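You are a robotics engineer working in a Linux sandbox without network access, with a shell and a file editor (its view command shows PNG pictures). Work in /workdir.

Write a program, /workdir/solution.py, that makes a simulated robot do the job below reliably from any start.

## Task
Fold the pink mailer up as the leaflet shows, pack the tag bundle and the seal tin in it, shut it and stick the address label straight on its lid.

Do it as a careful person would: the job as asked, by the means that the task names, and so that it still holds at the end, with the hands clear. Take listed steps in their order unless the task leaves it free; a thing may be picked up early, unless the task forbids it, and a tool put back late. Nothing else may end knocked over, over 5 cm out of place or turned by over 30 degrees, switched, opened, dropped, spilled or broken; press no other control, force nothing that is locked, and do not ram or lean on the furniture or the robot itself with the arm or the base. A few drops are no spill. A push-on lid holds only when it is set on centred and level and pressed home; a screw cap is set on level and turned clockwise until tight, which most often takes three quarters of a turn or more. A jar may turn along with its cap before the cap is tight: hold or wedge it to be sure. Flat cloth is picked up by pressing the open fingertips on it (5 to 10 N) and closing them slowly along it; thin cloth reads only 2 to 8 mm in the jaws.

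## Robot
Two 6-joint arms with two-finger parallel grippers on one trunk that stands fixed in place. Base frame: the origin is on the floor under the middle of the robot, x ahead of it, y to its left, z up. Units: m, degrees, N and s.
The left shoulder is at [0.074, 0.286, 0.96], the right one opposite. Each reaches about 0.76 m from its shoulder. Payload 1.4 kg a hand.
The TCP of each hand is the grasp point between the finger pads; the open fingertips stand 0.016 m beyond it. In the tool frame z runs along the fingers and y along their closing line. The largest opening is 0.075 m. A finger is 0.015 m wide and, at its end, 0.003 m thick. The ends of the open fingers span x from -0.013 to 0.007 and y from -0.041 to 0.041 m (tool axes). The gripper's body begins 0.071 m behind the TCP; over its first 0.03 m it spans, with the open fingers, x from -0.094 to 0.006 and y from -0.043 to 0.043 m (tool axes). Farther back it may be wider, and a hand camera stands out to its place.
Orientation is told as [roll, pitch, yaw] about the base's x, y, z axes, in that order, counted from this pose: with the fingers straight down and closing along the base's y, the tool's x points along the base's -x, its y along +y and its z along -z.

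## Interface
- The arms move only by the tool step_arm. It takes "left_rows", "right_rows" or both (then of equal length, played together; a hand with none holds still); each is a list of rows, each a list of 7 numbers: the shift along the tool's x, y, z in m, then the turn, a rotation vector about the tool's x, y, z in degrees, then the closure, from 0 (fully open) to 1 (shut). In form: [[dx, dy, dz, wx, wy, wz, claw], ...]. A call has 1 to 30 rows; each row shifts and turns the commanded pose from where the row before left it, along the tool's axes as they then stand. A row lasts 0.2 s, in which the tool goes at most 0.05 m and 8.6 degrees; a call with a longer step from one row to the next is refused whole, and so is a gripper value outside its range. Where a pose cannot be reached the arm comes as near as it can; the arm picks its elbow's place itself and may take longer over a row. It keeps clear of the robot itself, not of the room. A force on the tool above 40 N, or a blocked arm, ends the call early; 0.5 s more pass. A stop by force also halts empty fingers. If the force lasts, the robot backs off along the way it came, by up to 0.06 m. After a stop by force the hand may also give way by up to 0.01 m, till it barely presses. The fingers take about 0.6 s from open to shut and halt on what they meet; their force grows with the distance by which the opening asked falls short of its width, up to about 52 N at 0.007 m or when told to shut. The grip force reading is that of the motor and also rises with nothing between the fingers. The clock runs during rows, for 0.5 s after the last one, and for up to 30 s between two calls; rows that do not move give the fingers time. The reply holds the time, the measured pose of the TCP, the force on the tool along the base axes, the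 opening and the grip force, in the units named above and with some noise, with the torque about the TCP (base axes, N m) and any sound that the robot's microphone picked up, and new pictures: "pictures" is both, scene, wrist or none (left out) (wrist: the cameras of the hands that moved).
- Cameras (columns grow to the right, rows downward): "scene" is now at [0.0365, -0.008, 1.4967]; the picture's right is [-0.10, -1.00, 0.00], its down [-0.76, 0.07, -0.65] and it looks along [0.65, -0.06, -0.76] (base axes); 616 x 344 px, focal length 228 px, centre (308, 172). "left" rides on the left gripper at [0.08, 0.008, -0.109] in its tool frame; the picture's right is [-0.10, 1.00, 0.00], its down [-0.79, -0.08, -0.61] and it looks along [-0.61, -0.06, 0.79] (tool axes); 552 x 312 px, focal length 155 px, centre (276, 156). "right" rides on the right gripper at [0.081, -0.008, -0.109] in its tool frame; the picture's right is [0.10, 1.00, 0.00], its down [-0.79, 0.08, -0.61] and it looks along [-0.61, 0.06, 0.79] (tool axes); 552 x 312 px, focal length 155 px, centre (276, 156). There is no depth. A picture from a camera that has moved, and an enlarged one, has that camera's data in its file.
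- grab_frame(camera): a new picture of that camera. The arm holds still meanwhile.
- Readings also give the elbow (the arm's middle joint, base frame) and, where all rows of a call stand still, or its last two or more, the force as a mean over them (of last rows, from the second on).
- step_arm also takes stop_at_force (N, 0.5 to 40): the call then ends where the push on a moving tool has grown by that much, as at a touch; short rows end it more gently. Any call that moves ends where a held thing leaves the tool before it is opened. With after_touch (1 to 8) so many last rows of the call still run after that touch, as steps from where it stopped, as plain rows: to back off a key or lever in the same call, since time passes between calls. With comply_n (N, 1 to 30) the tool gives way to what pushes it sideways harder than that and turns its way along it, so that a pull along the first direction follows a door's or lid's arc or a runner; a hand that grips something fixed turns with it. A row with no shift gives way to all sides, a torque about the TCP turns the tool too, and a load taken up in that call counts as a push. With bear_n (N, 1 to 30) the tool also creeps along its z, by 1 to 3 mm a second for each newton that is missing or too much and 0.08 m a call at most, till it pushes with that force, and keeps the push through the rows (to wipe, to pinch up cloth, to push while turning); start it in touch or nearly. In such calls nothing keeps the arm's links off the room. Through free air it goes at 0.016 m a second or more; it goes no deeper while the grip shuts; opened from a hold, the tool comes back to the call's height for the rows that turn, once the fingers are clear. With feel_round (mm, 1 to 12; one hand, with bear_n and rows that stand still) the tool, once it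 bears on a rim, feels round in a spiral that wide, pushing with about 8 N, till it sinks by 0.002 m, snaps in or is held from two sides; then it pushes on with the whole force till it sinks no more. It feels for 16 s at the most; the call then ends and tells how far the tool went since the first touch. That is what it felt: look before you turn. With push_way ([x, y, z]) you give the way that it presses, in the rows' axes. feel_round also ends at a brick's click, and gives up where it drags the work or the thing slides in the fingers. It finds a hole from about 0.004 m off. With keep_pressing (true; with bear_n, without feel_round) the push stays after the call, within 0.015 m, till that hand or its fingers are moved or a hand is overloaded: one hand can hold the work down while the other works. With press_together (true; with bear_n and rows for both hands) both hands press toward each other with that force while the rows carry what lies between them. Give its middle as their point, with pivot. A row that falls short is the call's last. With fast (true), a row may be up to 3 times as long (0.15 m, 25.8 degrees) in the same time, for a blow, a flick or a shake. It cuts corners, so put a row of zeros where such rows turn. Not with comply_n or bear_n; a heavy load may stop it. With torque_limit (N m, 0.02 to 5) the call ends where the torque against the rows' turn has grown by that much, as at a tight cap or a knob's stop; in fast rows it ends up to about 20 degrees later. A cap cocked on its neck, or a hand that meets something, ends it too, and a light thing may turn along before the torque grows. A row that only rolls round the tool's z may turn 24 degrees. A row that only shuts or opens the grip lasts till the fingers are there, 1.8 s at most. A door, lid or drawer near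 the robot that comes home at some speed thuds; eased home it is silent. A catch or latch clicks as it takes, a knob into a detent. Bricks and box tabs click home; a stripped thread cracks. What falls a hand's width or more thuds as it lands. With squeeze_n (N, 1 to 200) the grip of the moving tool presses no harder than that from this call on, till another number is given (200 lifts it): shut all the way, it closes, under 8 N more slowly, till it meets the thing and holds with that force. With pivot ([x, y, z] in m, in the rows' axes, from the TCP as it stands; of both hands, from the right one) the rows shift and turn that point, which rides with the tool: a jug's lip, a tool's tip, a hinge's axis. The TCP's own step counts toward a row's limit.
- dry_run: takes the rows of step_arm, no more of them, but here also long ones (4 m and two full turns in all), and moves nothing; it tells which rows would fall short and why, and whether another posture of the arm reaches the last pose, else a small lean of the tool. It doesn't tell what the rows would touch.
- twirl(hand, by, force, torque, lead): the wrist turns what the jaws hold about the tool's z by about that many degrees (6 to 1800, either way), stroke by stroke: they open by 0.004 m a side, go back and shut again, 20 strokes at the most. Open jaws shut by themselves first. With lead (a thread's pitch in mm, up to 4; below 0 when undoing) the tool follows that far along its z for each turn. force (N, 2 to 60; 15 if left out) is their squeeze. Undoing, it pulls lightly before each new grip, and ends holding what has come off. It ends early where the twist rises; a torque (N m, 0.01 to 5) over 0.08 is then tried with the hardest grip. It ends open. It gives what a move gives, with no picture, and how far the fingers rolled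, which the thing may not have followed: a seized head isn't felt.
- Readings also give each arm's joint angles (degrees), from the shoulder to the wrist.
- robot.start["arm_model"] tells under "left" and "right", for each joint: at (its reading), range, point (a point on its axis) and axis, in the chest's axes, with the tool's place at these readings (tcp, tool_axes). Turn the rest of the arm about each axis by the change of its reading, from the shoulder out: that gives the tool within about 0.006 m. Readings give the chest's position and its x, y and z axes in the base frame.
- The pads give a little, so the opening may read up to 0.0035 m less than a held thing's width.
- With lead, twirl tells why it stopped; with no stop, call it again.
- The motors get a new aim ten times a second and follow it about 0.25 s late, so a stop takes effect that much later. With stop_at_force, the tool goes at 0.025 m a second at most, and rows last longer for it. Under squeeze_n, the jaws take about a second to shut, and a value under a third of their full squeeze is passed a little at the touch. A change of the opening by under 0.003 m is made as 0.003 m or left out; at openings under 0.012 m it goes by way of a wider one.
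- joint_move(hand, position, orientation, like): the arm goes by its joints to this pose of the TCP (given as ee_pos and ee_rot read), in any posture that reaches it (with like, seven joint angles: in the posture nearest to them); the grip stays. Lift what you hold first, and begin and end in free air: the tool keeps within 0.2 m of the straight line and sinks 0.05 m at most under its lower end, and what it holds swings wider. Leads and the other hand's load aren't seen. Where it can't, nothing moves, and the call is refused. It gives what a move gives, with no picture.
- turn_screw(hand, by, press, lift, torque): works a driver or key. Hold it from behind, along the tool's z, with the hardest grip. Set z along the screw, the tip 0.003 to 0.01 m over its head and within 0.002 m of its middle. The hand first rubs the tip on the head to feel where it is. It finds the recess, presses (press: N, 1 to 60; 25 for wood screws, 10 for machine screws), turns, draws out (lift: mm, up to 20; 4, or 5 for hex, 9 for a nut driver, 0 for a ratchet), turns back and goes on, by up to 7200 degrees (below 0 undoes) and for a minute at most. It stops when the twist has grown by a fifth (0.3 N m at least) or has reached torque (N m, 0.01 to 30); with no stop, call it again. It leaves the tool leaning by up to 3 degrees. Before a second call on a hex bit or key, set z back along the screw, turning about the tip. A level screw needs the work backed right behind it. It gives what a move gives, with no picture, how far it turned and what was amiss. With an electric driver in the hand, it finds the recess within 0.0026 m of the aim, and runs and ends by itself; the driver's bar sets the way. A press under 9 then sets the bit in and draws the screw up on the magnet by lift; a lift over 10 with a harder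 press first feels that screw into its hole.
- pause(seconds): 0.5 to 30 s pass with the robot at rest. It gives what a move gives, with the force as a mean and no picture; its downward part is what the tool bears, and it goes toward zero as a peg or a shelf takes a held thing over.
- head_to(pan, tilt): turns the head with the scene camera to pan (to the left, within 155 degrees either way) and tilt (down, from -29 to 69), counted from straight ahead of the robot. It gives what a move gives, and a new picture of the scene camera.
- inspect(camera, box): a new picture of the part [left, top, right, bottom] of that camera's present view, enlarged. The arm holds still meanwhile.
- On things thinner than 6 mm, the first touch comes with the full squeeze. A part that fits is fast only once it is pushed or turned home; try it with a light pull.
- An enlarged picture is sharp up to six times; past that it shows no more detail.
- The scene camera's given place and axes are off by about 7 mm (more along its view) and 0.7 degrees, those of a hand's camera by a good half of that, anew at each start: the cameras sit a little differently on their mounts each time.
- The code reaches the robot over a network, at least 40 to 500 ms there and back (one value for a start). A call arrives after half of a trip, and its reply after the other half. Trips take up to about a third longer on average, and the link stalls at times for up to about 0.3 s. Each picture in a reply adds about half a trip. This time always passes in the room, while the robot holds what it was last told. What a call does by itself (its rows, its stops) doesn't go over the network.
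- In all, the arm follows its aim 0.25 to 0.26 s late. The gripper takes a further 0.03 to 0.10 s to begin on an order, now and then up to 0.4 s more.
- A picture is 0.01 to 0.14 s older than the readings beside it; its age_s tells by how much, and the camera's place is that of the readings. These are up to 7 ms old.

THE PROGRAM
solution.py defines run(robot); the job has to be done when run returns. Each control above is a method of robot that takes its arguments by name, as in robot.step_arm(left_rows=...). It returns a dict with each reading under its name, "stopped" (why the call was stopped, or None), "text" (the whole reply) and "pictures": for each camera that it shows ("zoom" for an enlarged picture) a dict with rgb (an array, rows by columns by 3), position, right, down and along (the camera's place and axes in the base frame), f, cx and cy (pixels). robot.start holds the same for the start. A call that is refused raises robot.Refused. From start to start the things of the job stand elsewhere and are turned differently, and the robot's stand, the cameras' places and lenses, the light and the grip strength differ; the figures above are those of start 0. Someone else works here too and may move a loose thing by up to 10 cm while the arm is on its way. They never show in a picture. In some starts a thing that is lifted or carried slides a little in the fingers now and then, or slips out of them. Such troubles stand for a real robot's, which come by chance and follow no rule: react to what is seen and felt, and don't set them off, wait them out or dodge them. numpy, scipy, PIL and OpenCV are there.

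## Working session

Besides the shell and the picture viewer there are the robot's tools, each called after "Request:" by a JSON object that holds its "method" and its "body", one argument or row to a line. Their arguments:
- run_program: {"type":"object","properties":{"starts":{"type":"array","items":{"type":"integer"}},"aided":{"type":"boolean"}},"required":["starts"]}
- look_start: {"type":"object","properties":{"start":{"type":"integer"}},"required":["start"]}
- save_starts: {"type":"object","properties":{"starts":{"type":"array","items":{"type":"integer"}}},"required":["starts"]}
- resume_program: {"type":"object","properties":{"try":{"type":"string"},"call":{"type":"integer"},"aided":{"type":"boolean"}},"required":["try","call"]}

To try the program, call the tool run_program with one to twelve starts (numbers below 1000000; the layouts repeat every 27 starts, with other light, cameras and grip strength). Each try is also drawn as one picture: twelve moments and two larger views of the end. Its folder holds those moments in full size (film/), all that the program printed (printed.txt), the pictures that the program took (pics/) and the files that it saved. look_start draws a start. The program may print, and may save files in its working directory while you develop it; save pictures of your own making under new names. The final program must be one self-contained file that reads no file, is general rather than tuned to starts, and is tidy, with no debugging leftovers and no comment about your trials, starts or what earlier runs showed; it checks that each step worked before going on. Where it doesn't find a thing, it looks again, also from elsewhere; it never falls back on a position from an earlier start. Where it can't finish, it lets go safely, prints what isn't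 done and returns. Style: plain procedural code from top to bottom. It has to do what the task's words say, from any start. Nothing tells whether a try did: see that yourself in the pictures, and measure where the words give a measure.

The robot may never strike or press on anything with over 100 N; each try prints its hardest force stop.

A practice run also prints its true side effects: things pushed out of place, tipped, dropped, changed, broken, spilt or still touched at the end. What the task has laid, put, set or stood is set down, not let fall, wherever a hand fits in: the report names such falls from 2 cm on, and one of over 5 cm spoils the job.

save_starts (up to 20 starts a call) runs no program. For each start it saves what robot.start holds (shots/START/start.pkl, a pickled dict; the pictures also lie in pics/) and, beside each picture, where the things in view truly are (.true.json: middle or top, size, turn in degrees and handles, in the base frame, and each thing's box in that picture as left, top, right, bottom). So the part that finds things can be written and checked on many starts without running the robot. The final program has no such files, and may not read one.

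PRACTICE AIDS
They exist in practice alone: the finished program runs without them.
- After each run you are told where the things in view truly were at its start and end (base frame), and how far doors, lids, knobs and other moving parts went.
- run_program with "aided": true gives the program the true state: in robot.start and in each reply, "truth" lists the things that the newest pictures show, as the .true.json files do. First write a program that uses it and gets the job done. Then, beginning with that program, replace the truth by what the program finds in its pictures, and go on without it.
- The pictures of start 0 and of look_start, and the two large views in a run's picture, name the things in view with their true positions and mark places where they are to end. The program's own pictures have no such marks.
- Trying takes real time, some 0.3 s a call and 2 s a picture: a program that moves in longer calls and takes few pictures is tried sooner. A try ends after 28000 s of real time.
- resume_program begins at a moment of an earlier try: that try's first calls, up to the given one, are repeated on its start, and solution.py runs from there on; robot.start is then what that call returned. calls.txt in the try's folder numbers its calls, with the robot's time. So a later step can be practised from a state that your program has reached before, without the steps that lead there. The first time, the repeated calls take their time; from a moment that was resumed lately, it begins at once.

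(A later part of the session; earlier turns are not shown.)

```bash
cd /workdir; ls; wc -l src/*; cat src/a_base.py src/b_arm.py src/c_box.py
```

```text
dev
pics
runs
shots
solution.py
src
start0
    37 src/a_base.py
   136 src/b_arm.py
    82 src/c_box.py
   118 src/d_see.py
    87 src/e_plan.py
    53 src/f_cal.py
   111 src/g_room.py
   199 src/h_acts.py
   341 src/i_fold.py
   148 src/j_pack.py
    67 src/k_shut.py
    79 src/l_label.py
     8 src/m_run.py
  1466 total
"""Fold the pink mailer, pack it, shut it and label it.

The mailer is modelled as hinged panels. After every step the model is fitted
to a picture of the head camera, and the step is repeated if it did not work.

Lengths are in m and angles in degrees. Places on the mailer are in mm, in the
axes of the flat blank: x to its right, y from the front wall to the lid.
A stance is (fingertip, tool axes, closure) and may add the force to push with.
"""
import re
import cv2
import numpy as np
from scipy.ndimage import distance_transform_edt,map_coordinates
from scipy.optimize import least_squares
from scipy.spatial.distance import cdist
from scipy.spatial.transform import Rotation
X,Y,Z=np.eye(3)
DESK=0.750
# All that is known of the robot, the mailer and the room.
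S={}
#= Geometry
def turn(axis,degrees):
    angle=np.radians(degrees); x,y,z=axis; cross=np.array([[0,-z,y],[z,0,-x],[-y,x,0.]])
    return np.eye(3)+np.sin(angle)*cross+(1-np.cos(angle))*cross@cross
def rotation(vector): return Rotation.from_rotvec(np.radians(vector)).as_matrix()
def rotation_vector(R): return Rotation.from_matrix(R).as_rotvec(degrees=True)
def heading(R): return np.degrees(np.arctan2(R[1,0],R[0,0]))
def wrapped(angle,period=360): return (angle+period/2)%period-period/2
def unit(vector): return np.asarray(vector,float)/np.linalg.norm(vector)
def ramp(value,low,high): return np.clip((value-low)/(high-low),0,1)
def between(a,b,share):
    """The pose that lies this share of the way from pose a to pose b."""
    return a[0]+share*(b[0]-a[0]),a[1]@rotation(share*rotation_vector(a[1].T@b[1]))
def sample(image,uv): return map_coordinates(image,[uv[...,1],uv[...,0]],order=1,cval=0.)
def thick(points,radius=0.):
    """Points as balls: rows of x, y, z and radius."""
    return np.concatenate([points,np.broadcast_to(radius,points.shape[:-1])[...,None]],-1)
#= The arms
HANDS=('left','right')
OTHER={'left':'right','right':'left'}
SIDE={'left':1,'right':-1}
DOWN=np.diag([-1.,1,-1])
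AHEAD=np.array([[0.,0,1],[0,1,0],[-1,0,0]])
TIP=np.array([0,0,0.016])
WRIST_TO_TCP=np.array([0.0441,0,0.1663])
LOW=np.array([-140,-85,-86,-87,-87,-117.])
HIGH=np.array([140,115,83,87,87,117.])
# How far friction keeps each joint behind its aim, and its stiffness in N m a degree.
FRICTION=np.array([0.22,0.6,0.42,0.28,0.42,0.42])
STIFFNESS=np.radians([80,80,80,10,10,10.])
# An arm's flaws: six joint offsets, three sags, the first joint's play, the camera's mount.
USUAL_FLAWS=np.r_[np.zeros(6),0.15,0.4,0,-0.2,np.zeros(6)]
FLAW_SPREAD=np.r_[0.8,1.5,1.5,2,2,2.5,0.15,0.3,0.4,0.06,[0.003]*3,[0.35]*3]
def shoulder(hand): return np.array([0.06,0.3*SIDE[hand],0.96])
def links(hand,q):
    """Elbow, wrist, the wrist's last joint and the tool axes at these joint angles."""
    upper,fore,pitch=np.radians(np.cumsum(q[1:4])); swing=turn(Z,q[0])
    elbow=np.array([0.02+0.264*np.sin(upper),0,0.264*np.cos(upper)])
    wrist=elbow+[0.245*np.cos(fore)+0.06*np.sin(fore),0,0.06*np.cos(fore)-0.245*np.sin(fore)]
    centre=wrist+[0.074*np.cos(pitch),0,-0.074*np.sin(pitch)]
    R=swing@turn(Y,np.degrees(pitch))@turn(Z,q[4])@turn(X,q[5])@AHEAD
    return *(shoulder(hand)+swing@point for point in (elbow,wrist,centre)),R
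def tip_pose(hand,q):
    *_,centre,R=links(hand,q)
    return centre+R@(WRIST_TO_TCP+TIP),R
def solve(hand,tip,R):
    """Joint angles for one or many poses, and how far the elbow is stretched (1 is straight)."""
    d=tip-R@(WRIST_TO_TCP+TIP)-shoulder(hand); swing=np.arctan2(d[...,1],d[...,0]); c,s=np.cos(swing)[...,None],np.sin(swing)[...,None]
    out,across=c*R[...,0,:]+s*R[...,1,:],c*R[...,1,:]-s*R[...,0,:]
    pitch=(np.arctan2(-R[...,2,2],out[...,2])+1.6)%(2*np.pi)-1.6; yaw=np.arcsin(np.clip(across[...,2],-1,1)); roll=np.arctan2(across[...,0],across[...,1])
    far=np.hypot(d[...,0],d[...,1])-0.02-0.074*np.cos(pitch); high=d[...,2]+0.074*np.sin(pitch); fore=np.hypot(0.245,0.06)
    stretch=(far**2+high**2-0.264**2-fore**2)/(2*0.264*fore); bend=np.arccos(np.clip(stretch,-1,1))
    upper=np.arctan2(far,high)-np.arctan2(fore*np.sin(bend),0.264+fore*np.cos(bend)); elbow=bend-np.arctan2(0.245,0.06)
    return np.degrees(np.stack([swing,upper,elbow,pitch-upper-elbow,yaw,roll],-1)),stretch
def joints(hand,tip,R): return solve(hand,tip,R)[0]
def reachable(hand,tip,R):
    """Degrees left to the nearest limit of the arm; negative where it cannot reach."""
    q,stretch=solve(hand,tip,R)
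    return np.minimum(np.minimum(q-LOW,HIGH-q).min(-1),(0.96-stretch)*100)
def jacobian(hand,q):
    """The fingertip's shift for each radian of each joint."""
    return np.array([tip_pose(hand,q+step)[0]-tip_pose(hand,q)[0] for step in 0.01*np.eye(6)]).T/np.radians(0.01)
def true_joints(hand,q,flaws,sense):
    """Where the joints truly are when they read q, after moving in this sense."""
    elbow,wrist,centre,R=links(hand,q); swing=turn(Z,q[0]); body=centre+0.065*R[:,2]
    at_wrist=9.81*(0.8*centre+0.7*body-1.5*wrist)@swing[:,0]; at_elbow=at_wrist+9.81*2*(wrist-elbow)@swing[:,0]
    at_yaw=-6.9*(body-centre)@np.cross(Z,swing@turn(Y,q[1:4].sum())@Z)
    return q+flaws[:6]+[flaws[9]*sense[0],0,*flaws[6:9]*[at_elbow,at_wrist,at_yaw],0]
def reading(hand):
    R=Rotation.from_euler('xyz',S['reply'][hand+'_ee_rot'],degrees=True).as_matrix()@DOWN
    return S['reply'][hand+'_ee_pos']+R@TIP,R
def where(hand):
    arm=S[hand]
    return tip_pose(hand,true_joints(hand,joints(hand,*reading(hand)),arm['flaws'],arm['sense']))
def wanted(hand,tip,R):
    """The joint readings at which the fingertip truly has this pose."""
    arm=S[hand]; q=target=joints(hand,tip,R)
    for _ in range(2): q=q+target-true_joints(hand,q,arm['flaws'],arm['sense'])
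    return q
def take_stock(hand):
    """Plan on from where the hand is."""
    S[hand].update(told=reading(hand),q=joints(hand,*reading(hand)),goal=where(hand),push=np.zeros(3))
def begin(robot):
    S.update(robot=robot,reply=robot.start,heard='',seen=True,locked=set(),packed=set(),goods={},room=NOTHING)
    for hand in HANDS:
        S[hand]=dict(claw=0.,sense=np.zeros(6),bias=np.zeros(6),flaws=USUAL_FLAWS,grip=None,load=None); take_stock(hand)
def aim(hand,q,claw):
    """The command that brings the soft joints to q, against friction and the wanted push."""
    arm=S[hand]
    if arm['push'].any():
        J=jacobian(hand,q); give=arm['push']@J/STIFFNESS; q=q+give*min(1,0.045/np.linalg.norm(J@np.radians(give)))
    arm.update(sense=np.clip(arm['sense']+(q-arm['q'])/0.25,-1,1),q=q,claw=claw)
    return *tip_pose(hand,np.clip(q+arm['bias']+FRICTION*arm['sense'],LOW-0.8,HIGH+0.8)),claw
def row(a,b,claw):
    shift=(b[0]-b[1]@TIP-a[0]+a[1]@TIP)@a[1]
    return [*map(float,shift),*map(float,rotation_vector(a[1].T@b[1])),float(claw)]
def row_count(a,b):
    whole=row(a,b,0)
    return 1+int(max(np.linalg.norm(whole[:3])/0.046,np.linalg.norm(whole[3:6])/8.5))
def play(aims,hold=0,**options):
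    """Send the hands' aims in calls of up to 30 rows, and rest on the last for hold rows."""
    total=max(map(len,aims.values()))+hold; done=0; spare=8
    while done<total:
        rows={hand:[] for hand in aims}; owners=[]
        for k in range(done,total):
            goals={hand:line[min(k,len(line)-1)] for hand,line in aims.items()}; count=max(row_count(S[hand]['told'],goal) for hand,goal in goals.items())
            if owners and len(owners)+count>30: break
            for hand,goal in goals.items():
                poses=[between(S[hand]['told'],goal,share) for share in np.linspace(0,1,count+1)]
                rows[hand]+=[row(a,b,goal[2]) for a,b in zip(poses,poses[1:])]; S[hand]['told']=goal[:2]
            owners+=[k]*count
        try: reply=S['reply']=S['robot'].step_arm(**{hand+'_rows':rows[hand] for hand in rows},**options); done=owners[-1]+1
        except S['robot'].Refused as refusal: reply=dict(text='',stopped=str(refusal))
        S['heard']+=' '.join(re.findall('heard: .*',reply['text']))
        short=re.search(r'row (\d+): [^;]*; short by ([\d.]+) m and ([\d.]+) deg',reply['text']); slipped=re.search(r'row (\d+).*left the tool',str(reply['stopped']))
        if slipped or (short and not reply['stopped'] and float(short[2])<0.012 and float(short[3])<8 and spare):
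            # Card that slides off a finger, or a near miss, ends the call and resets both hands' aims.
            log_if(short,'SHORT',short and short[0])
            for hand in HANDS: aims.setdefault(hand,[(*S[hand]['told'],S[hand]['claw'])]); S[hand]['told']=reading(hand)
            done=owners[min(int((slipped or short)[1]),len(owners))-1]+(not slipped); spare-=not slipped
        elif reply['stopped'] or 'out of reach' in reply['text']:
            log('STOP',[line for line in reply['text'].split('\n') if 'reach' in line])
            for hand in HANDS: take_stock(hand)
            raise RuntimeError('the arms were stopped: %s'%(reply['stopped'] or 'out of reach'))
def move(ways,step=0.025,swing=6,hold=0,by_joints=False,**options):
    """Take each hand through a stance or a list of them; None keeps a part as it is."""
    ways={hand:way if isinstance(way,list) else [way] for hand,way in ways.items()}; aims={hand:[] for hand in ways}
    for k in range(max(map(len,ways.values()))):
        legs={}
        for hand,way in ways.items():
            arm=S[hand]; stance=way[min(k,len(way)-1)]; tip,R,claw=(old if new is None else new for old,new in zip((*arm['goal'],arm['claw']),stance))
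            legs[hand]=(arm['goal'],(tip,R),claw,stance[3] if len(stance)>3 else np.zeros(3))
            log_if(reachable(hand,tip,R)<0 or headroom(hand,tip,R,claw)<0.002,'!! reach',hand,tip,reachable(hand,tip,R),headroom(hand,tip,R,claw))
        count=int(np.ceil(max(max(np.linalg.norm(b[0]-a[0])/step,np.linalg.norm(rotation_vector(a[1].T@b[1]))/swing,1) for a,b,*_ in legs.values())))
        for hand,(a,b,claw,push) in legs.items():
            arm=S[hand]; first,last,old_push=arm['q'],wanted(hand,*b),arm['push']; parts=max(count,int(np.abs(last-first).max()/swing)*by_joints)
            for share in np.arange(1,parts+1)/parts:
                arm['push']=old_push+share*(push-old_push)
                aims[hand].append(aim(hand,first+share*(last-first) if by_joints else wanted(hand,*between(a,b,share)),claw))
            arm['goal']=b
    play(aims,hold,**options)
def settle(hand,tries=1):
    """In free air, take out what the joints still fall short."""
    arm=S[hand]
    for _ in range(tries):
        if np.linalg.norm(where(hand)[0]-arm['goal'][0])<0.001: break
        q=wanted(hand,*arm['goal']); error=q-joints(hand,*reading(hand)); clear=np.abs(error)>0.12
        arm['bias']=np.clip(arm['bias']+np.where(clear&(error*arm['sense']<0),0.6,1)*error,-3,3); arm['q']=q-2*error*clear
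        play({hand:[aim(hand,q,arm['claw'])]})
def lag(hand): return S[hand]['goal'][0]-where(hand)[0]
def opening(hand): return S['reply'][hand+'_finger_gap']
def closure(width): return float(np.clip(1-width/0.075,0,1))
def wait(seconds): S['reply']=S['robot'].pause(seconds=seconds)
#= The mailer
CARD=0.0015
def mirrored(half): return half+[(-x,y) for x,y in half[::-1]]
def panel(parent,hinge,axis,outline):
    return dict(parent=parent,hinge=np.array([*hinge,0])/1000,axis=np.array([*axis,0.]),outline=np.c_[outline,np.zeros(len(outline))]/1000)
def blank():
    """The mailer's panels, each with the panel and the crease that it hangs on."""
    front=[(83.5,-56),(83.5,-113.3),(11.2,-113.3),(8.6,-107.2),(4.2,-103.9)]
    tuck=[(73.3,223.4),(73.3,255),(71.6,263),(66.8,270.6),(60,275.5),(51.5,277.3)]
    ear=np.array([(83.5,58.5),(135.3,58.5),(135.3,96.3),(110.5,110.7),(83.5,112.2)])
    outer=np.array([(85.8,-56.8),(143.8,-56.8),(143.8,56.8),(85.8,56.8)])
    rim=np.array([(143.8,-54),(148.6,-53.5),(148.6,53.5),(143.8,54)])
    inner=np.array([(148.6,-53.5),(205.3,-50.7),(205.3,50.7),(148.6,53.5)])
    wing=np.array([(78,115),(93,121.3),(102.5,128.5),(113,140.5),(127.4,163),(127.4,202),(78,219.8)])
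    panels={'base':panel(None,(0,0),(1,0),mirrored([(85.8,-56),(85.8,56)]))}
    panels['front']=panel('base',(0,-56),(-1,0),mirrored(front))
    panels['back']=panel('base',(0,56),(1,0),mirrored([(83.5,56),(83.5,113.8)]))
    panels['lid']=panel('back',(0,113.8),(1,0),mirrored([(78,113.8),(78,223.4)]))
    panels['tuck']=panel('lid',(0,223.4),(1,0),mirrored(tuck))
    for side,s in (('right',1),('left',-1)):
        panels[side+' front ear']=panel('front',(s*83.5,0),(0,-s),ear*[s,-1])
        panels[side+' back ear']=panel('back',(s*83.5,0),(0,-s),ear*[s,1])
        panels[side+' wall']=panel('base',(s*85.8,0),(0,-s),outer*[s,1])
        panels[side+' rim']=panel(side+' wall',(s*143.8,0),(0,-s),rim*[s,1])
        panels[side+' lining']=panel(side+' rim',(s*148.6,0),(0,-s),inner*[s,1])
        panels[side+' wing']=panel('lid',(s*78,0),(0,-s),wing*[s,1])
    return panels
PANELS=blank()
NAMES=list(PANELS)
CREASES=NAMES[1:]
def layout():
    """Which panel lies at each square millimetre of the flat blank, or -1."""
    index=np.full((600,600),-1,'i2')
    for k,P in enumerate(PANELS.values()): cv2.fillPoly(index,[np.round(P['outline'][:,:2]*1000+300).astype('i4')],k)
    return index
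LAYOUT=layout()
def panel_at(points):
    cell=np.clip(points[...,:2]*1000+300.5,0,599).astype(int)
    return LAYOUT[cell[...,1],cell[...,0]]
def borders(step):
    """Points along all panels' borders: panel, place, outward direction, panel beyond."""
    rows=[]
    for k,P in enumerate(PANELS.values()):
        corners=P['outline']; following=np.roll(corners,-1,0); sense=np.sign(np.cross(corners,following)[:,2].sum())
        for a,b in zip(corners,following):
            count=round(np.linalg.norm(b-a)/step); outward=sense*np.cross(unit(b-a),Z)
            rows+=[(k,*(a+(b-a)*(j+0.5)/count),*outward) for j in range(count)]
    rows=np.array(rows); owner,points,outward=rows[:,0].astype(int),rows[:,1:4],rows[:,4:]; beyond=panel_at(points+0.0012*outward)
    return owner,points,outward,np.where(beyond==owner,-1,beyond)
OWNER,BORDER,OUTWARD,BEYOND=borders(0.006)
def panel_points(k):
    grid=np.array([(x,y,0) for x in np.arange(-0.2,0.21,0.016) for y in np.arange(-0.104,0.28,0.016)])
    return np.r_[PANELS[NAMES[k]]['outline'],BORDER[OWNER==k][::2],grid[panel_at(grid)==k]]
POINTS={name:panel_points(k) for k,name in enumerate(NAMES)}
def lying_at(x,y,yaw): return dict(p=np.array([x,y,DESK+CARD/2]),R=turn(Z,yaw))
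def frames(box):
    """Each panel's rotation and shift from the flat blank to where it is in this state."""
    placed={'base':(box['R'],box['p'])}
    for name in CREASES:
        P=PANELS[name]; R,p=placed[P['parent']]; fold=turn(P['axis'],box[name])
        placed[name]=(R@fold,p+R@(P['hinge']-fold@P['hinge']))
    return placed
def spot(box,name,x,y,z=0):
    R,p=frames(box)[name]
    return R@np.array([x,y,z])/1000+p
def card(box,names=NAMES):
    placed=frames(box)
    return thick(np.concatenate([np.zeros((0,3))]+[POINTS[n]@placed[n][0].T+placed[n][1] for n in names]),CARD/2)
def branch(name):
    """A panel and all that hang on it."""
    return [name]+[m for n in CREASES if PANELS[n]['parent']==name for m in branch(n)]
def side_parts(hand): return [hand+part for part in (' wall',' rim',' lining',' front ear',' back ear')]
def all_but(*names): return [n for n in NAMES if n not in names]
def raised(points): return points[points[:,2]>DESK+0.004]
def tipped(box,tilt,about=0.056,**angles):
    """The mailer with its front lifted by tilt, about the line y = about of its base."""
    R=box['R']@turn(X,-tilt)
    return dict(box,R=R,p=box['p']+(box['R']-R)@[0,about,0],**angles)
def tilt_of(box): return -np.degrees(np.arcsin(box['R'][2,1]))
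def level(box):
    flat=tipped(box,-tilt_of(box))
    return dict(flat,**lying_at(*flat['p'][:2],heading(box['R'])))
```

```bash
cd /workdir; cat src/e_plan.py src/g_room.py
```

```text
#= Keeping clear
# The hand in tool axes from the fingertip: a wedge of fingers, a block, and balls behind it.
FINGER=np.array([(x,3+0.3*d,-d) for d in (0,15,35,60,85) for x in (6,0.5-0.49*d,-5-0.98*d)])/1000
BODY=np.array([(x,y,-d) for x in (6,-27,-60,-94) for y in (-43,0,43) for d in (87,117)])/1000
BALLS=np.array([(-44,0,-130),(-44,0,-160),(85,0,-133),(50,0,-150),(15,0,-155),(-44,0,-182)])/1000
RADII=np.array([33,36,25,16,18]+[40]*8)/1000
WEDGE=np.array([(1,0,0,6),(-1,0,0.98,5),(0,1,0.3,3),(0,-1,0.3,3),(0,0,1,0),(0,0,-1,87)])/[1,1,1,1000]
CORNERS=np.array([(x,y,0) for x in (-5,6) for y in (-3,3)])/1000
NOTHING=np.zeros((0,4))
def carried(points,tip,R): return tip[...,None,:]+points@np.swapaxes(R,-1,-2)
def arm_balls(hand,tip,R):
    q=np.radians(joints(hand,tip,R)); upper,_,pitch=np.moveaxis(np.cumsum(q[...,1:4],-1),-1,0)[...,None]
    out=np.stack([np.cos(q[...,0]),np.sin(q[...,0]),0*q[...,0]],-1); near=carried(BALLS,tip,R); centre=near[...,-1,:]
    elbow=shoulder(hand)+out*(0.02+0.264*np.sin(upper))+Z*0.264*np.cos(upper); wrist=centre-0.074*(out*np.cos(pitch)-Z*np.sin(pitch))
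    motor=centre+0.045*(out*np.sin(pitch)+Z*np.cos(pitch))
    return thick(np.concatenate([near,motor[...,None,:],np.linspace(wrist,elbow,6,axis=-2)],-2),RADII)
def shape(hand,tip,R,claw):
    finger=FINGER+[0,0.0375*(1-claw),0]
    return np.concatenate([thick(carried(np.r_[finger,finger*[1,-1,1],BODY],tip,R)),arm_balls(hand,tip,R)],-2)
def gap(hand,tip,R,claw,things,fingers=True):
    """The distance from the hand and forearm, in one or many poses, to the nearest thing."""
    x,y,z=np.moveaxis((things[:,:3]-tip[...,None,:])@R*1000,-1,0); y=np.abs(y); beside=y-37.5*(1-claw)
    near=np.max([x-6,-94-x,y-43,z+87,-117-z],0)
    if fingers: near=np.minimum(near,np.max([x-6,(0.98*z-5-x)/1.4,-beside,(beside-3+0.3*z)/1.04,z,-z-87],0))
    balls=arm_balls(hand,tip,R); apart=cdist(balls[...,:3].reshape(-1,3),things[:,:3]).reshape(*balls.shape[:-1],-1)
    return (np.minimum(near/1000,(apart-RADII[:,None]).min(-2))-things[:,3]).min(-1,initial=1)
def headroom(hand,tip,R,claw):
    """The distance to the robot's own mounting plate, and of all but the fingertips to the desk."""
    balls=shape(hand,tip,R,claw); x,_,z,radius=np.moveaxis(balls,-1,0); at_tip=np.linalg.norm(balls[...,:3]-tip[...,None,:],axis=-1)<0.065
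    ahead,above=x-0.164,np.abs(z-0.825)-0.05; plate=np.hypot(np.maximum(ahead,0),np.maximum(above,0))+np.minimum(np.maximum(ahead,above),0)-radius
    return np.minimum((z-radius+at_tip).min(-1)-DESK+0.012*(tip[...,2]<DESK),plate.min(-1))
def thinned(things): return things[np.unique(np.round(things/0.012),axis=0,return_index=True)[1]]
def sweep(hand,stances):
    """The room that an arm takes up in these stances; the robot keeps widest of the wrist."""
    balls=np.concatenate([shape(hand,*s[:3]) for s in stances]); balls[:,3]+=np.where(balls[:,3]==RADII[-1],0.024,0.01)
    return balls
def around(hand):
    """The other hand and the things on the desk."""
    other=OTHER[hand]
    return np.r_[sweep(other,[(*S[other]['goal'],S[other]['claw'])]),S['room']]
def shortfall(value,wish): return np.maximum(0,1-value/wish)**2*10
def trouble(hand,tip,R,claw,things,wish=0.02):
    """What a stance costs: nothing if it is well within reach and clear of all."""
    return shortfall(reachable(hand,tip,R),12)+3*shortfall(headroom(hand,tip,R,claw),0.02)+shortfall(gap(hand,tip,R,claw,things),wish)
def worst(hand,stances,things,wish=0.02):
    tips,axes,claws=map(np.array,zip(*[s[:3] for s in stances]))
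    return max(trouble(hand,tips[claws==c],axes[claws==c],c,things,wish).max() for c in set(claws))
def cheapest(options): return min(options,key=lambda option:option[0],default=(np.inf,None))
def affordable(option,what,limit=25):
    log(what,'cost %.1f'%option[0])
    if option[0]>limit: raise RuntimeError('found no room to '+what)
    return option[1]
def leanings(tilts,rolls):
    """Tool axes that lean from straight down by these angles, to all sides and rolled all round."""
    sides=[(tilt,side) for tilt in tilts for side in np.linspace(0,360,max(1,round(tilt*0.45)),endpoint=False)]
    return np.array([rotation(tilt*turn(Z,side)[:,0])@turn(Z,roll)@DOWN for tilt,side in sides for roll in np.arange(rolls)*360/rolls])
STANCES=leanings((0,13,26,39,52,65,75),18)
def route(hand,tip,R,claw,margin):
    """Stances that lead by the joints to this one, keeping the margin except where an end lies closer."""
    things=np.r_[card(S['box']),around(hand)]; first,last=joints(hand,*S[hand]['goal']),joints(hand,tip,R); chance=np.random.default_rng(0)
    def room(q):
        pose=tip_pose(hand,q)
        return min(gap(hand,*pose,claw,things),headroom(hand,*pose,claw),pose[0][2]-DESK)
    def apart(a,b): return np.abs((b-a)*[1,1,1,0.5,0.4,0.25]).max()
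    ends=[(q,room(q)) for q in (first,last)]
    def clear(q,k): return room(q)>min(margin,*(near+0.002*(1-k/400)*apart(q,end) for end,near in ends))-0.004-k*2e-5
    def free(way,k):
        steps=np.concatenate([np.linspace(a,b,int(apart(a,b)/2.5)+3)[1:-1] for a,b in zip(way,way[1:])])
        return all(clear(q,k) for q in chance.permutation(steps))
    if free([first,last],0): return [(tip,R,claw)]
    for k in range(450):
        scatter=0.6+k/250; shares=([0.5],[0.05,0.95],[0.2],[0.8],[0.2,0.8])[k%5]
        stops=[np.clip(first+share*(last-first)+scatter*chance.normal([0,-8,-8,10,0,0],[12,10,12,15,12,10]),LOW+3,HIGH-3) for share in shares]
        if all(clear(q,k) and reachable(hand,*tip_pose(hand,q))>2 for q in stops) and free([first,*stops,last],k):
            log_if(k>100,'route',k)
            return [(*tip_pose(hand,q),claw) for q in stops]+[(tip,R,claw)]
    raise RuntimeError('found no free way for the %s hand'%hand)
def go(hand,way,**options): move({hand:way},**options)
def travel(hand,stance,margin=0.025): go(hand,route(hand,*stance[:3],margin),by_joints=True)
def drawn_back(stance,distance): return stance[0]-distance*stance[1][:,2],*stance[1:3]
def lifted_by(stance,height,claw=None): return stance[0]+height*Z,stance[1],claw or stance[2]
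def back_off(hand,distance=0.045):
    stance=(*S[hand]['goal'],None); go(hand,[stance,drawn_back(stance,distance)])
def parked(hand): return np.array([0.27,0.48*SIDE[hand],1.0]),turn(Z,25*SIDE[hand])@turn(Y,-10)@DOWN,1
def park(*hands):
    for hand in hands or HANDS:
        if np.linalg.norm(S[hand]['goal'][0]-parked(hand)[0])>0.001: travel(hand,parked(hand))
#= Finding the things on the desk
BOARD_TOP=DESK+0.009
FEEDER_TOP=BOARD_TOP+0.075
def rectangle(left,right,near,far): return np.array([(left,near),(right,near),(right,far),(left,far)])/1000
def disc(radius): return np.array([turn(Z,a)[:2,0] for a in range(0,360,15)])*radius/1000
def grid(centre,half,cell,z):
    steps=np.arange(-round(half/cell),round(half/cell)+1)*cell
    return np.dstack(np.broadcast_arrays(centre[0]+steps[:,None],centre[1]+steps,z))
def overhead(cam,image,points):
    """What an image of this camera shows at a grid of points."""
    uv=project(cam,points).astype('f4'); fine=np.linalg.norm(uv[len(uv)//2,1+len(uv)//2]-uv[len(uv)//2,len(uv)//2])
    return cv2.remap(blur(image.astype('f4'),max(0.3,fine/2.5)),uv,None,cv2.INTER_LINEAR)
def stencil(outline,hole,yaw,cell,size):
    """A kernel that averages over an outline, without its hole."""
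    mask=np.zeros((2*size+1,2*size+1),'u1')
    for corners,value in ((outline,255),(hole,0)):
        if corners is not None: cv2.fillPoly(mask,[np.round(((corners@turn(Z,yaw)[:2,:2].T/cell*(1-0.5*cell/np.abs(corners).max())+size)[:,::-1])*16).astype('i4')],value,cv2.LINE_AA,4)
    return (mask/mask.sum()).astype('f4')
def colours(cam):
    """Maps of the white, pale, dark and teal parts of a picture, whatever the light."""
    red,blue,light=tints(cam['rgb']); wood=cam['wood']>0.5
    warmth,usual=(np.percentile((red-blue)[wood],70),np.median(light[wood])) if wood.mean()>0.03 else (0.38,115)
    white=ramp(warmth-red+blue,0.2,0.34)*ramp(light/usual,0.8,1.25)*(1-cam['pink'])
    pale=ramp(-red-blue,-0.14,-0.09)*ramp(red,-0.06,0)*(1-cam['wood'])*ramp(light/usual,0.4,0.7)
    return dict(white=white,pale=pale,dark=ramp(-light/usual,-0.85,-0.6),teal=ramp(-red,0.02,0.14)*ramp(-blue,-0.16,-0.08))
# Each thing's symmetry, and its looks from above as (colour, weight, outline, hole).
LOOKS={'label':(360,[('white',1,rectangle(-30,30,-42.5,42.5),None),('white',-0.6,rectangle(-38,38,-50,50),rectangle(-30,30,-42.5,42.5)),('dark',0.7,rectangle(-58,58,-16,98),rectangle(-32,32,-44,44))]),
'tag bundle':(180,[('white',1.3,rectangle(-38,38,-21,21),None),('white',-1.3,rectangle(-46,46,-29,29),rectangle(-38,38,-21,21))]),
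'seal tin':(1,[('teal',2.2,disc(21),None),('teal',-2.2,disc(32),disc(23))])}
LOOKS['stuck label']=(180,[(colour,1.3*np.sign(weight),*area) for colour,weight,*area in LOOKS['label'][1][:2]])
LOOKS['packed tag bundle']=(180,[('pale',*layer[1:]) for layer in LOOKS['tag bundle'][1]])
def search(name,cam,centre,half,cell,yaws):
    layers=LOOKS[name][1]; size=int(max(np.linalg.norm(layer[2],axis=1).max() for layer in layers)/cell)+2; points=grid(centre,half+size*cell,cell,centre[2])
    maps=colours(cam); views={colour:overhead(cam,maps[colour],points) for colour,*_ in layers}; points=points[size:-size,size:-size]; options=[]
    for yaw in yaws:
        score=sum(weight*cv2.matchTemplate(views[colour],stencil(outline,hole,yaw,cell,size),cv2.TM_CCORR) for colour,weight,outline,hole in layers)
        score=blur(score,0.002/cell); options.append((-score.max(),dict(p=points.reshape(-1,3)[score.argmax()],R=turn(Z,yaw),score=score.max())))
    return cheapest(options)[1]
def locate(name,cam,centre,half):
    """The place near centre that looks most like this thing, with a score near 1 if it is there."""
    symmetry=LOOKS[name][0]; rough=search(name,cam,centre,half,0.003,range(0,symmetry,10))
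    return search(name,cam,rough['p'],0.008,0.001,heading(rough['R'])+np.arange(-9,10,1.5)*(symmetry>1) if symmetry>1 else [0])
def placed(thing,points): return thing['p']+points@thing['R'].T
def block(xs,ys,zs): return np.array([(x,y,z) for x in xs for y in ys for z in zs],float)/1000
def place_feeder(label):
    """Note the feeder, which stands under the label's inner end, and the label's sticky free end."""
    sides=np.linspace(-60,60,9); points=block(sides,sides+41,(0,-20,-40,-60)); shell=(np.abs(points[:,:2]-[0,0.041]).max(1)>0.059)|(points[:,2]==0)
    end=np.r_[block(range(-36,37,12),[-26],[0]),block(range(-30,31,10),[-42],[0])]
    S['label']=label; S['feeder']=thick(placed(label,points[shell]),0.002); S['room']=np.r_[S['fixed'],S['feeder'],thick(placed(label,end),0.003)]
def front_edge(cam):
    """The desk's front edge, as its inward normal and that normal's product with its points."""
    light=tints(cam['rgb'])[2]; top=cam['wood']*ramp(light/np.median(light[cam['wood']>0.5]),0.55,0.75)
    points=grid((0.45,0),0.45,0.002,DESK)[50:250,50::3]; wood,pink=overhead(cam,top,points),overhead(cam,cam['pink'],points); found=[]
    for j in range(wood.shape[1]):
        i=np.argmax(np.convolve(wood[:,j],np.ones(15)/15,'valid')>0.8)
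        if i>10 and pink[i-10:i+5,j].mean()<0.2 and wood[i-10:i-4,j].max()<0.3: found.append(points[i+8,j]-X*0.002*(wood[i-6:i+9,j].sum()-0.5))
    if len(found)<12: raise RuntimeError('found no edge of the desk')
    found=np.array(found); pairs=np.random.default_rng(0).integers(len(found),size=(200,2))
    normals=[unit(np.cross(found[max(pair)]-found[min(pair)],Z)) for pair in pairs if pair[0]!=pair[1]]; starts=[found[a] for a,b in pairs if a!=b]
    on_line=max((np.abs((found-start)@normal)<0.003 for normal,start in zip(normals,starts)),key=np.sum)
    slope,at=np.polyfit(found[on_line,1],found[on_line,0],1); normal=unit([1,-slope,0])
    # A dark moulding carries the top on beyond the veneer.
    return normal,normal[0]*at-0.057
def inside_edge(points): return points@S['edge'][0]-S['edge'][1]
def on_board(points,margin=0.):
    local=(points-S['label']['p'])@S['label']['R']
    return (np.abs(local[...,0])<0.087-margin)&(np.abs(local[...,1]+0.045)<0.162-margin)
def map_desk(cam):
    """Note how much room each place on the desk has, and where things stand in the hands' way."""
    points=grid((0.4,0),0.7,0.005,DESK); label=S['label']
    bare=(overhead(cam,cam['wood'],points)>0.4)|(overhead(cam,cv2.dilate(silhouette(frames(S['box']),cam),np.ones((7,7))),points)>0.1)|(inside_edge(points)<0.2)
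    clutter=cv2.morphologyEx((~bare).astype('u1'),cv2.MORPH_OPEN,np.ones((4,4)))>0
    # The board's things hide the desk behind them, but nothing stands there.
    shade=np.zeros(cam['pink'].shape,'u1'); corners=placed(label,np.r_[block((-90,90),(-210,120),(-84,-55)),block((-65,65),(-45,105),[0])])
    cv2.fillConvexPoly(shade,cv2.convexHull(project(cam,corners).astype('i4')),1); clutter&=overhead(cam,cv2.dilate(shade,np.ones((5,5))),points)<0.1
    S['space']=distance_transform_edt(~(clutter|on_board(points)))*0.005
    rim=points[(np.abs(distance_transform_edt(clutter)-3)<0.5)&(np.abs(points[...,1])<0.62)&(points[...,0]<0.82)]; rim=rim[np.unique(np.round(rim/0.035),axis=0,return_index=True)[1]]
    S['fixed']=np.concatenate([thick(rim+Z*z+X*0.2*z,0.02) for z in (0.02,0.07,0.12,0.17,0.22)])
    place_feeder(label)
def space(places):
    """The distance to the nearest thing on the desk, from places given as x + iy."""
    return sample(S['space'],np.stack([places.imag+0.7,places.real+0.3],-1)/0.005)
def snapshot(centre=None,half=0.):
    """A picture of the head camera: all of it, or enlarged to what lies within half of centre."""
    if centre is None: picture=S['robot'].grab_frame(camera='scene')['pictures']['scene']
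    else: picture=enlarged(centre,half)
    cam=shifted(camera(picture),*S['head flaw'])
    return prepared(dict(cam,robot=robot_in(cam)))
def robot_in(cam):
    """A generous mask of where the arms and their mounting plate show in a picture."""
    mask=np.zeros(cam['rgb'].shape[:2],'u1'); cv2.fillConvexPoly(mask,project(cam,block((60,160),(-450,450),[865])[[0,1,3,2]]).astype('i4'),1)
    for hand in HANDS:
        balls=shape(hand,*where(hand),S[hand]['claw']); sizes=cam['f']*(balls[:,3]*1.4+0.016)/np.maximum((balls[:,:3]-cam['p'])@cam['R'][:,2],0.1)
        for (u,v),size in zip(np.clip(project(cam,balls[:,:3]),-9999,9999),sizes): cv2.circle(mask,(int(u),int(v)),int(size),1,-1)
    return mask
def enlarged(centre,half):
    cam=S['head']; height,width=cam['rgb'].shape[:2]; tall=np.clip(cam['f']*half/((centre-cam['p'])@cam['R'][:,2]),height/12,height/2); size=np.array([tall*width/height,tall])
    middle=np.clip(project(cam,centre),size,[width,height]-size)
    return S['robot'].inspect(camera='scene',box=[int(v) for v in (*(middle-size),*(middle+size))])['pictures']['zoom']
def middle_of(box,cam):
    """Where to point the head camera, and how widely, to see all of the mailer."""
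    points=card(box)[:,:3]; uv=project(cam,points); low,high=uv.min(0),uv.max(0); depth=(box['p']-cam['p'])@cam['R'][:,2]
    return cam['p']+depth*cam['R']@[*((low+high)/2-cam['centre'])/cam['f'],1],max((high-low)*[0.56,1])/2*depth/cam['f']+0.045
def find_mailer(box,cam):
    """Where on the desk a mailer in this state lies, from a wide picture."""
    points=grid((0.42,0.05),0.5,0.005,DESK); pink=cv2.morphologyEx((overhead(cam,cam['pink'],points)>0.5).astype('u1'),cv2.MORPH_OPEN,np.ones((5,5)))
    count,patches,sizes,_=cv2.connectedComponentsWithStats(pink)
    if count<2: raise RuntimeError('cannot see the mailer')
    centre=points[patches==1+sizes[1:,cv2.CC_STAT_AREA].argmax()].mean(0); box=dict(box,p=box['p']*Z+centre*[1,1,0])
    options=[refined(state,cam,[0.03,0.03,8,0.01]+[0.01]*len(CREASES),(6,4,3))[0] for state in best_places(box,cam,0.16,range(0,360,5))[:6]]
    return max(options,key=lambda state:likeness(state,cam))
```

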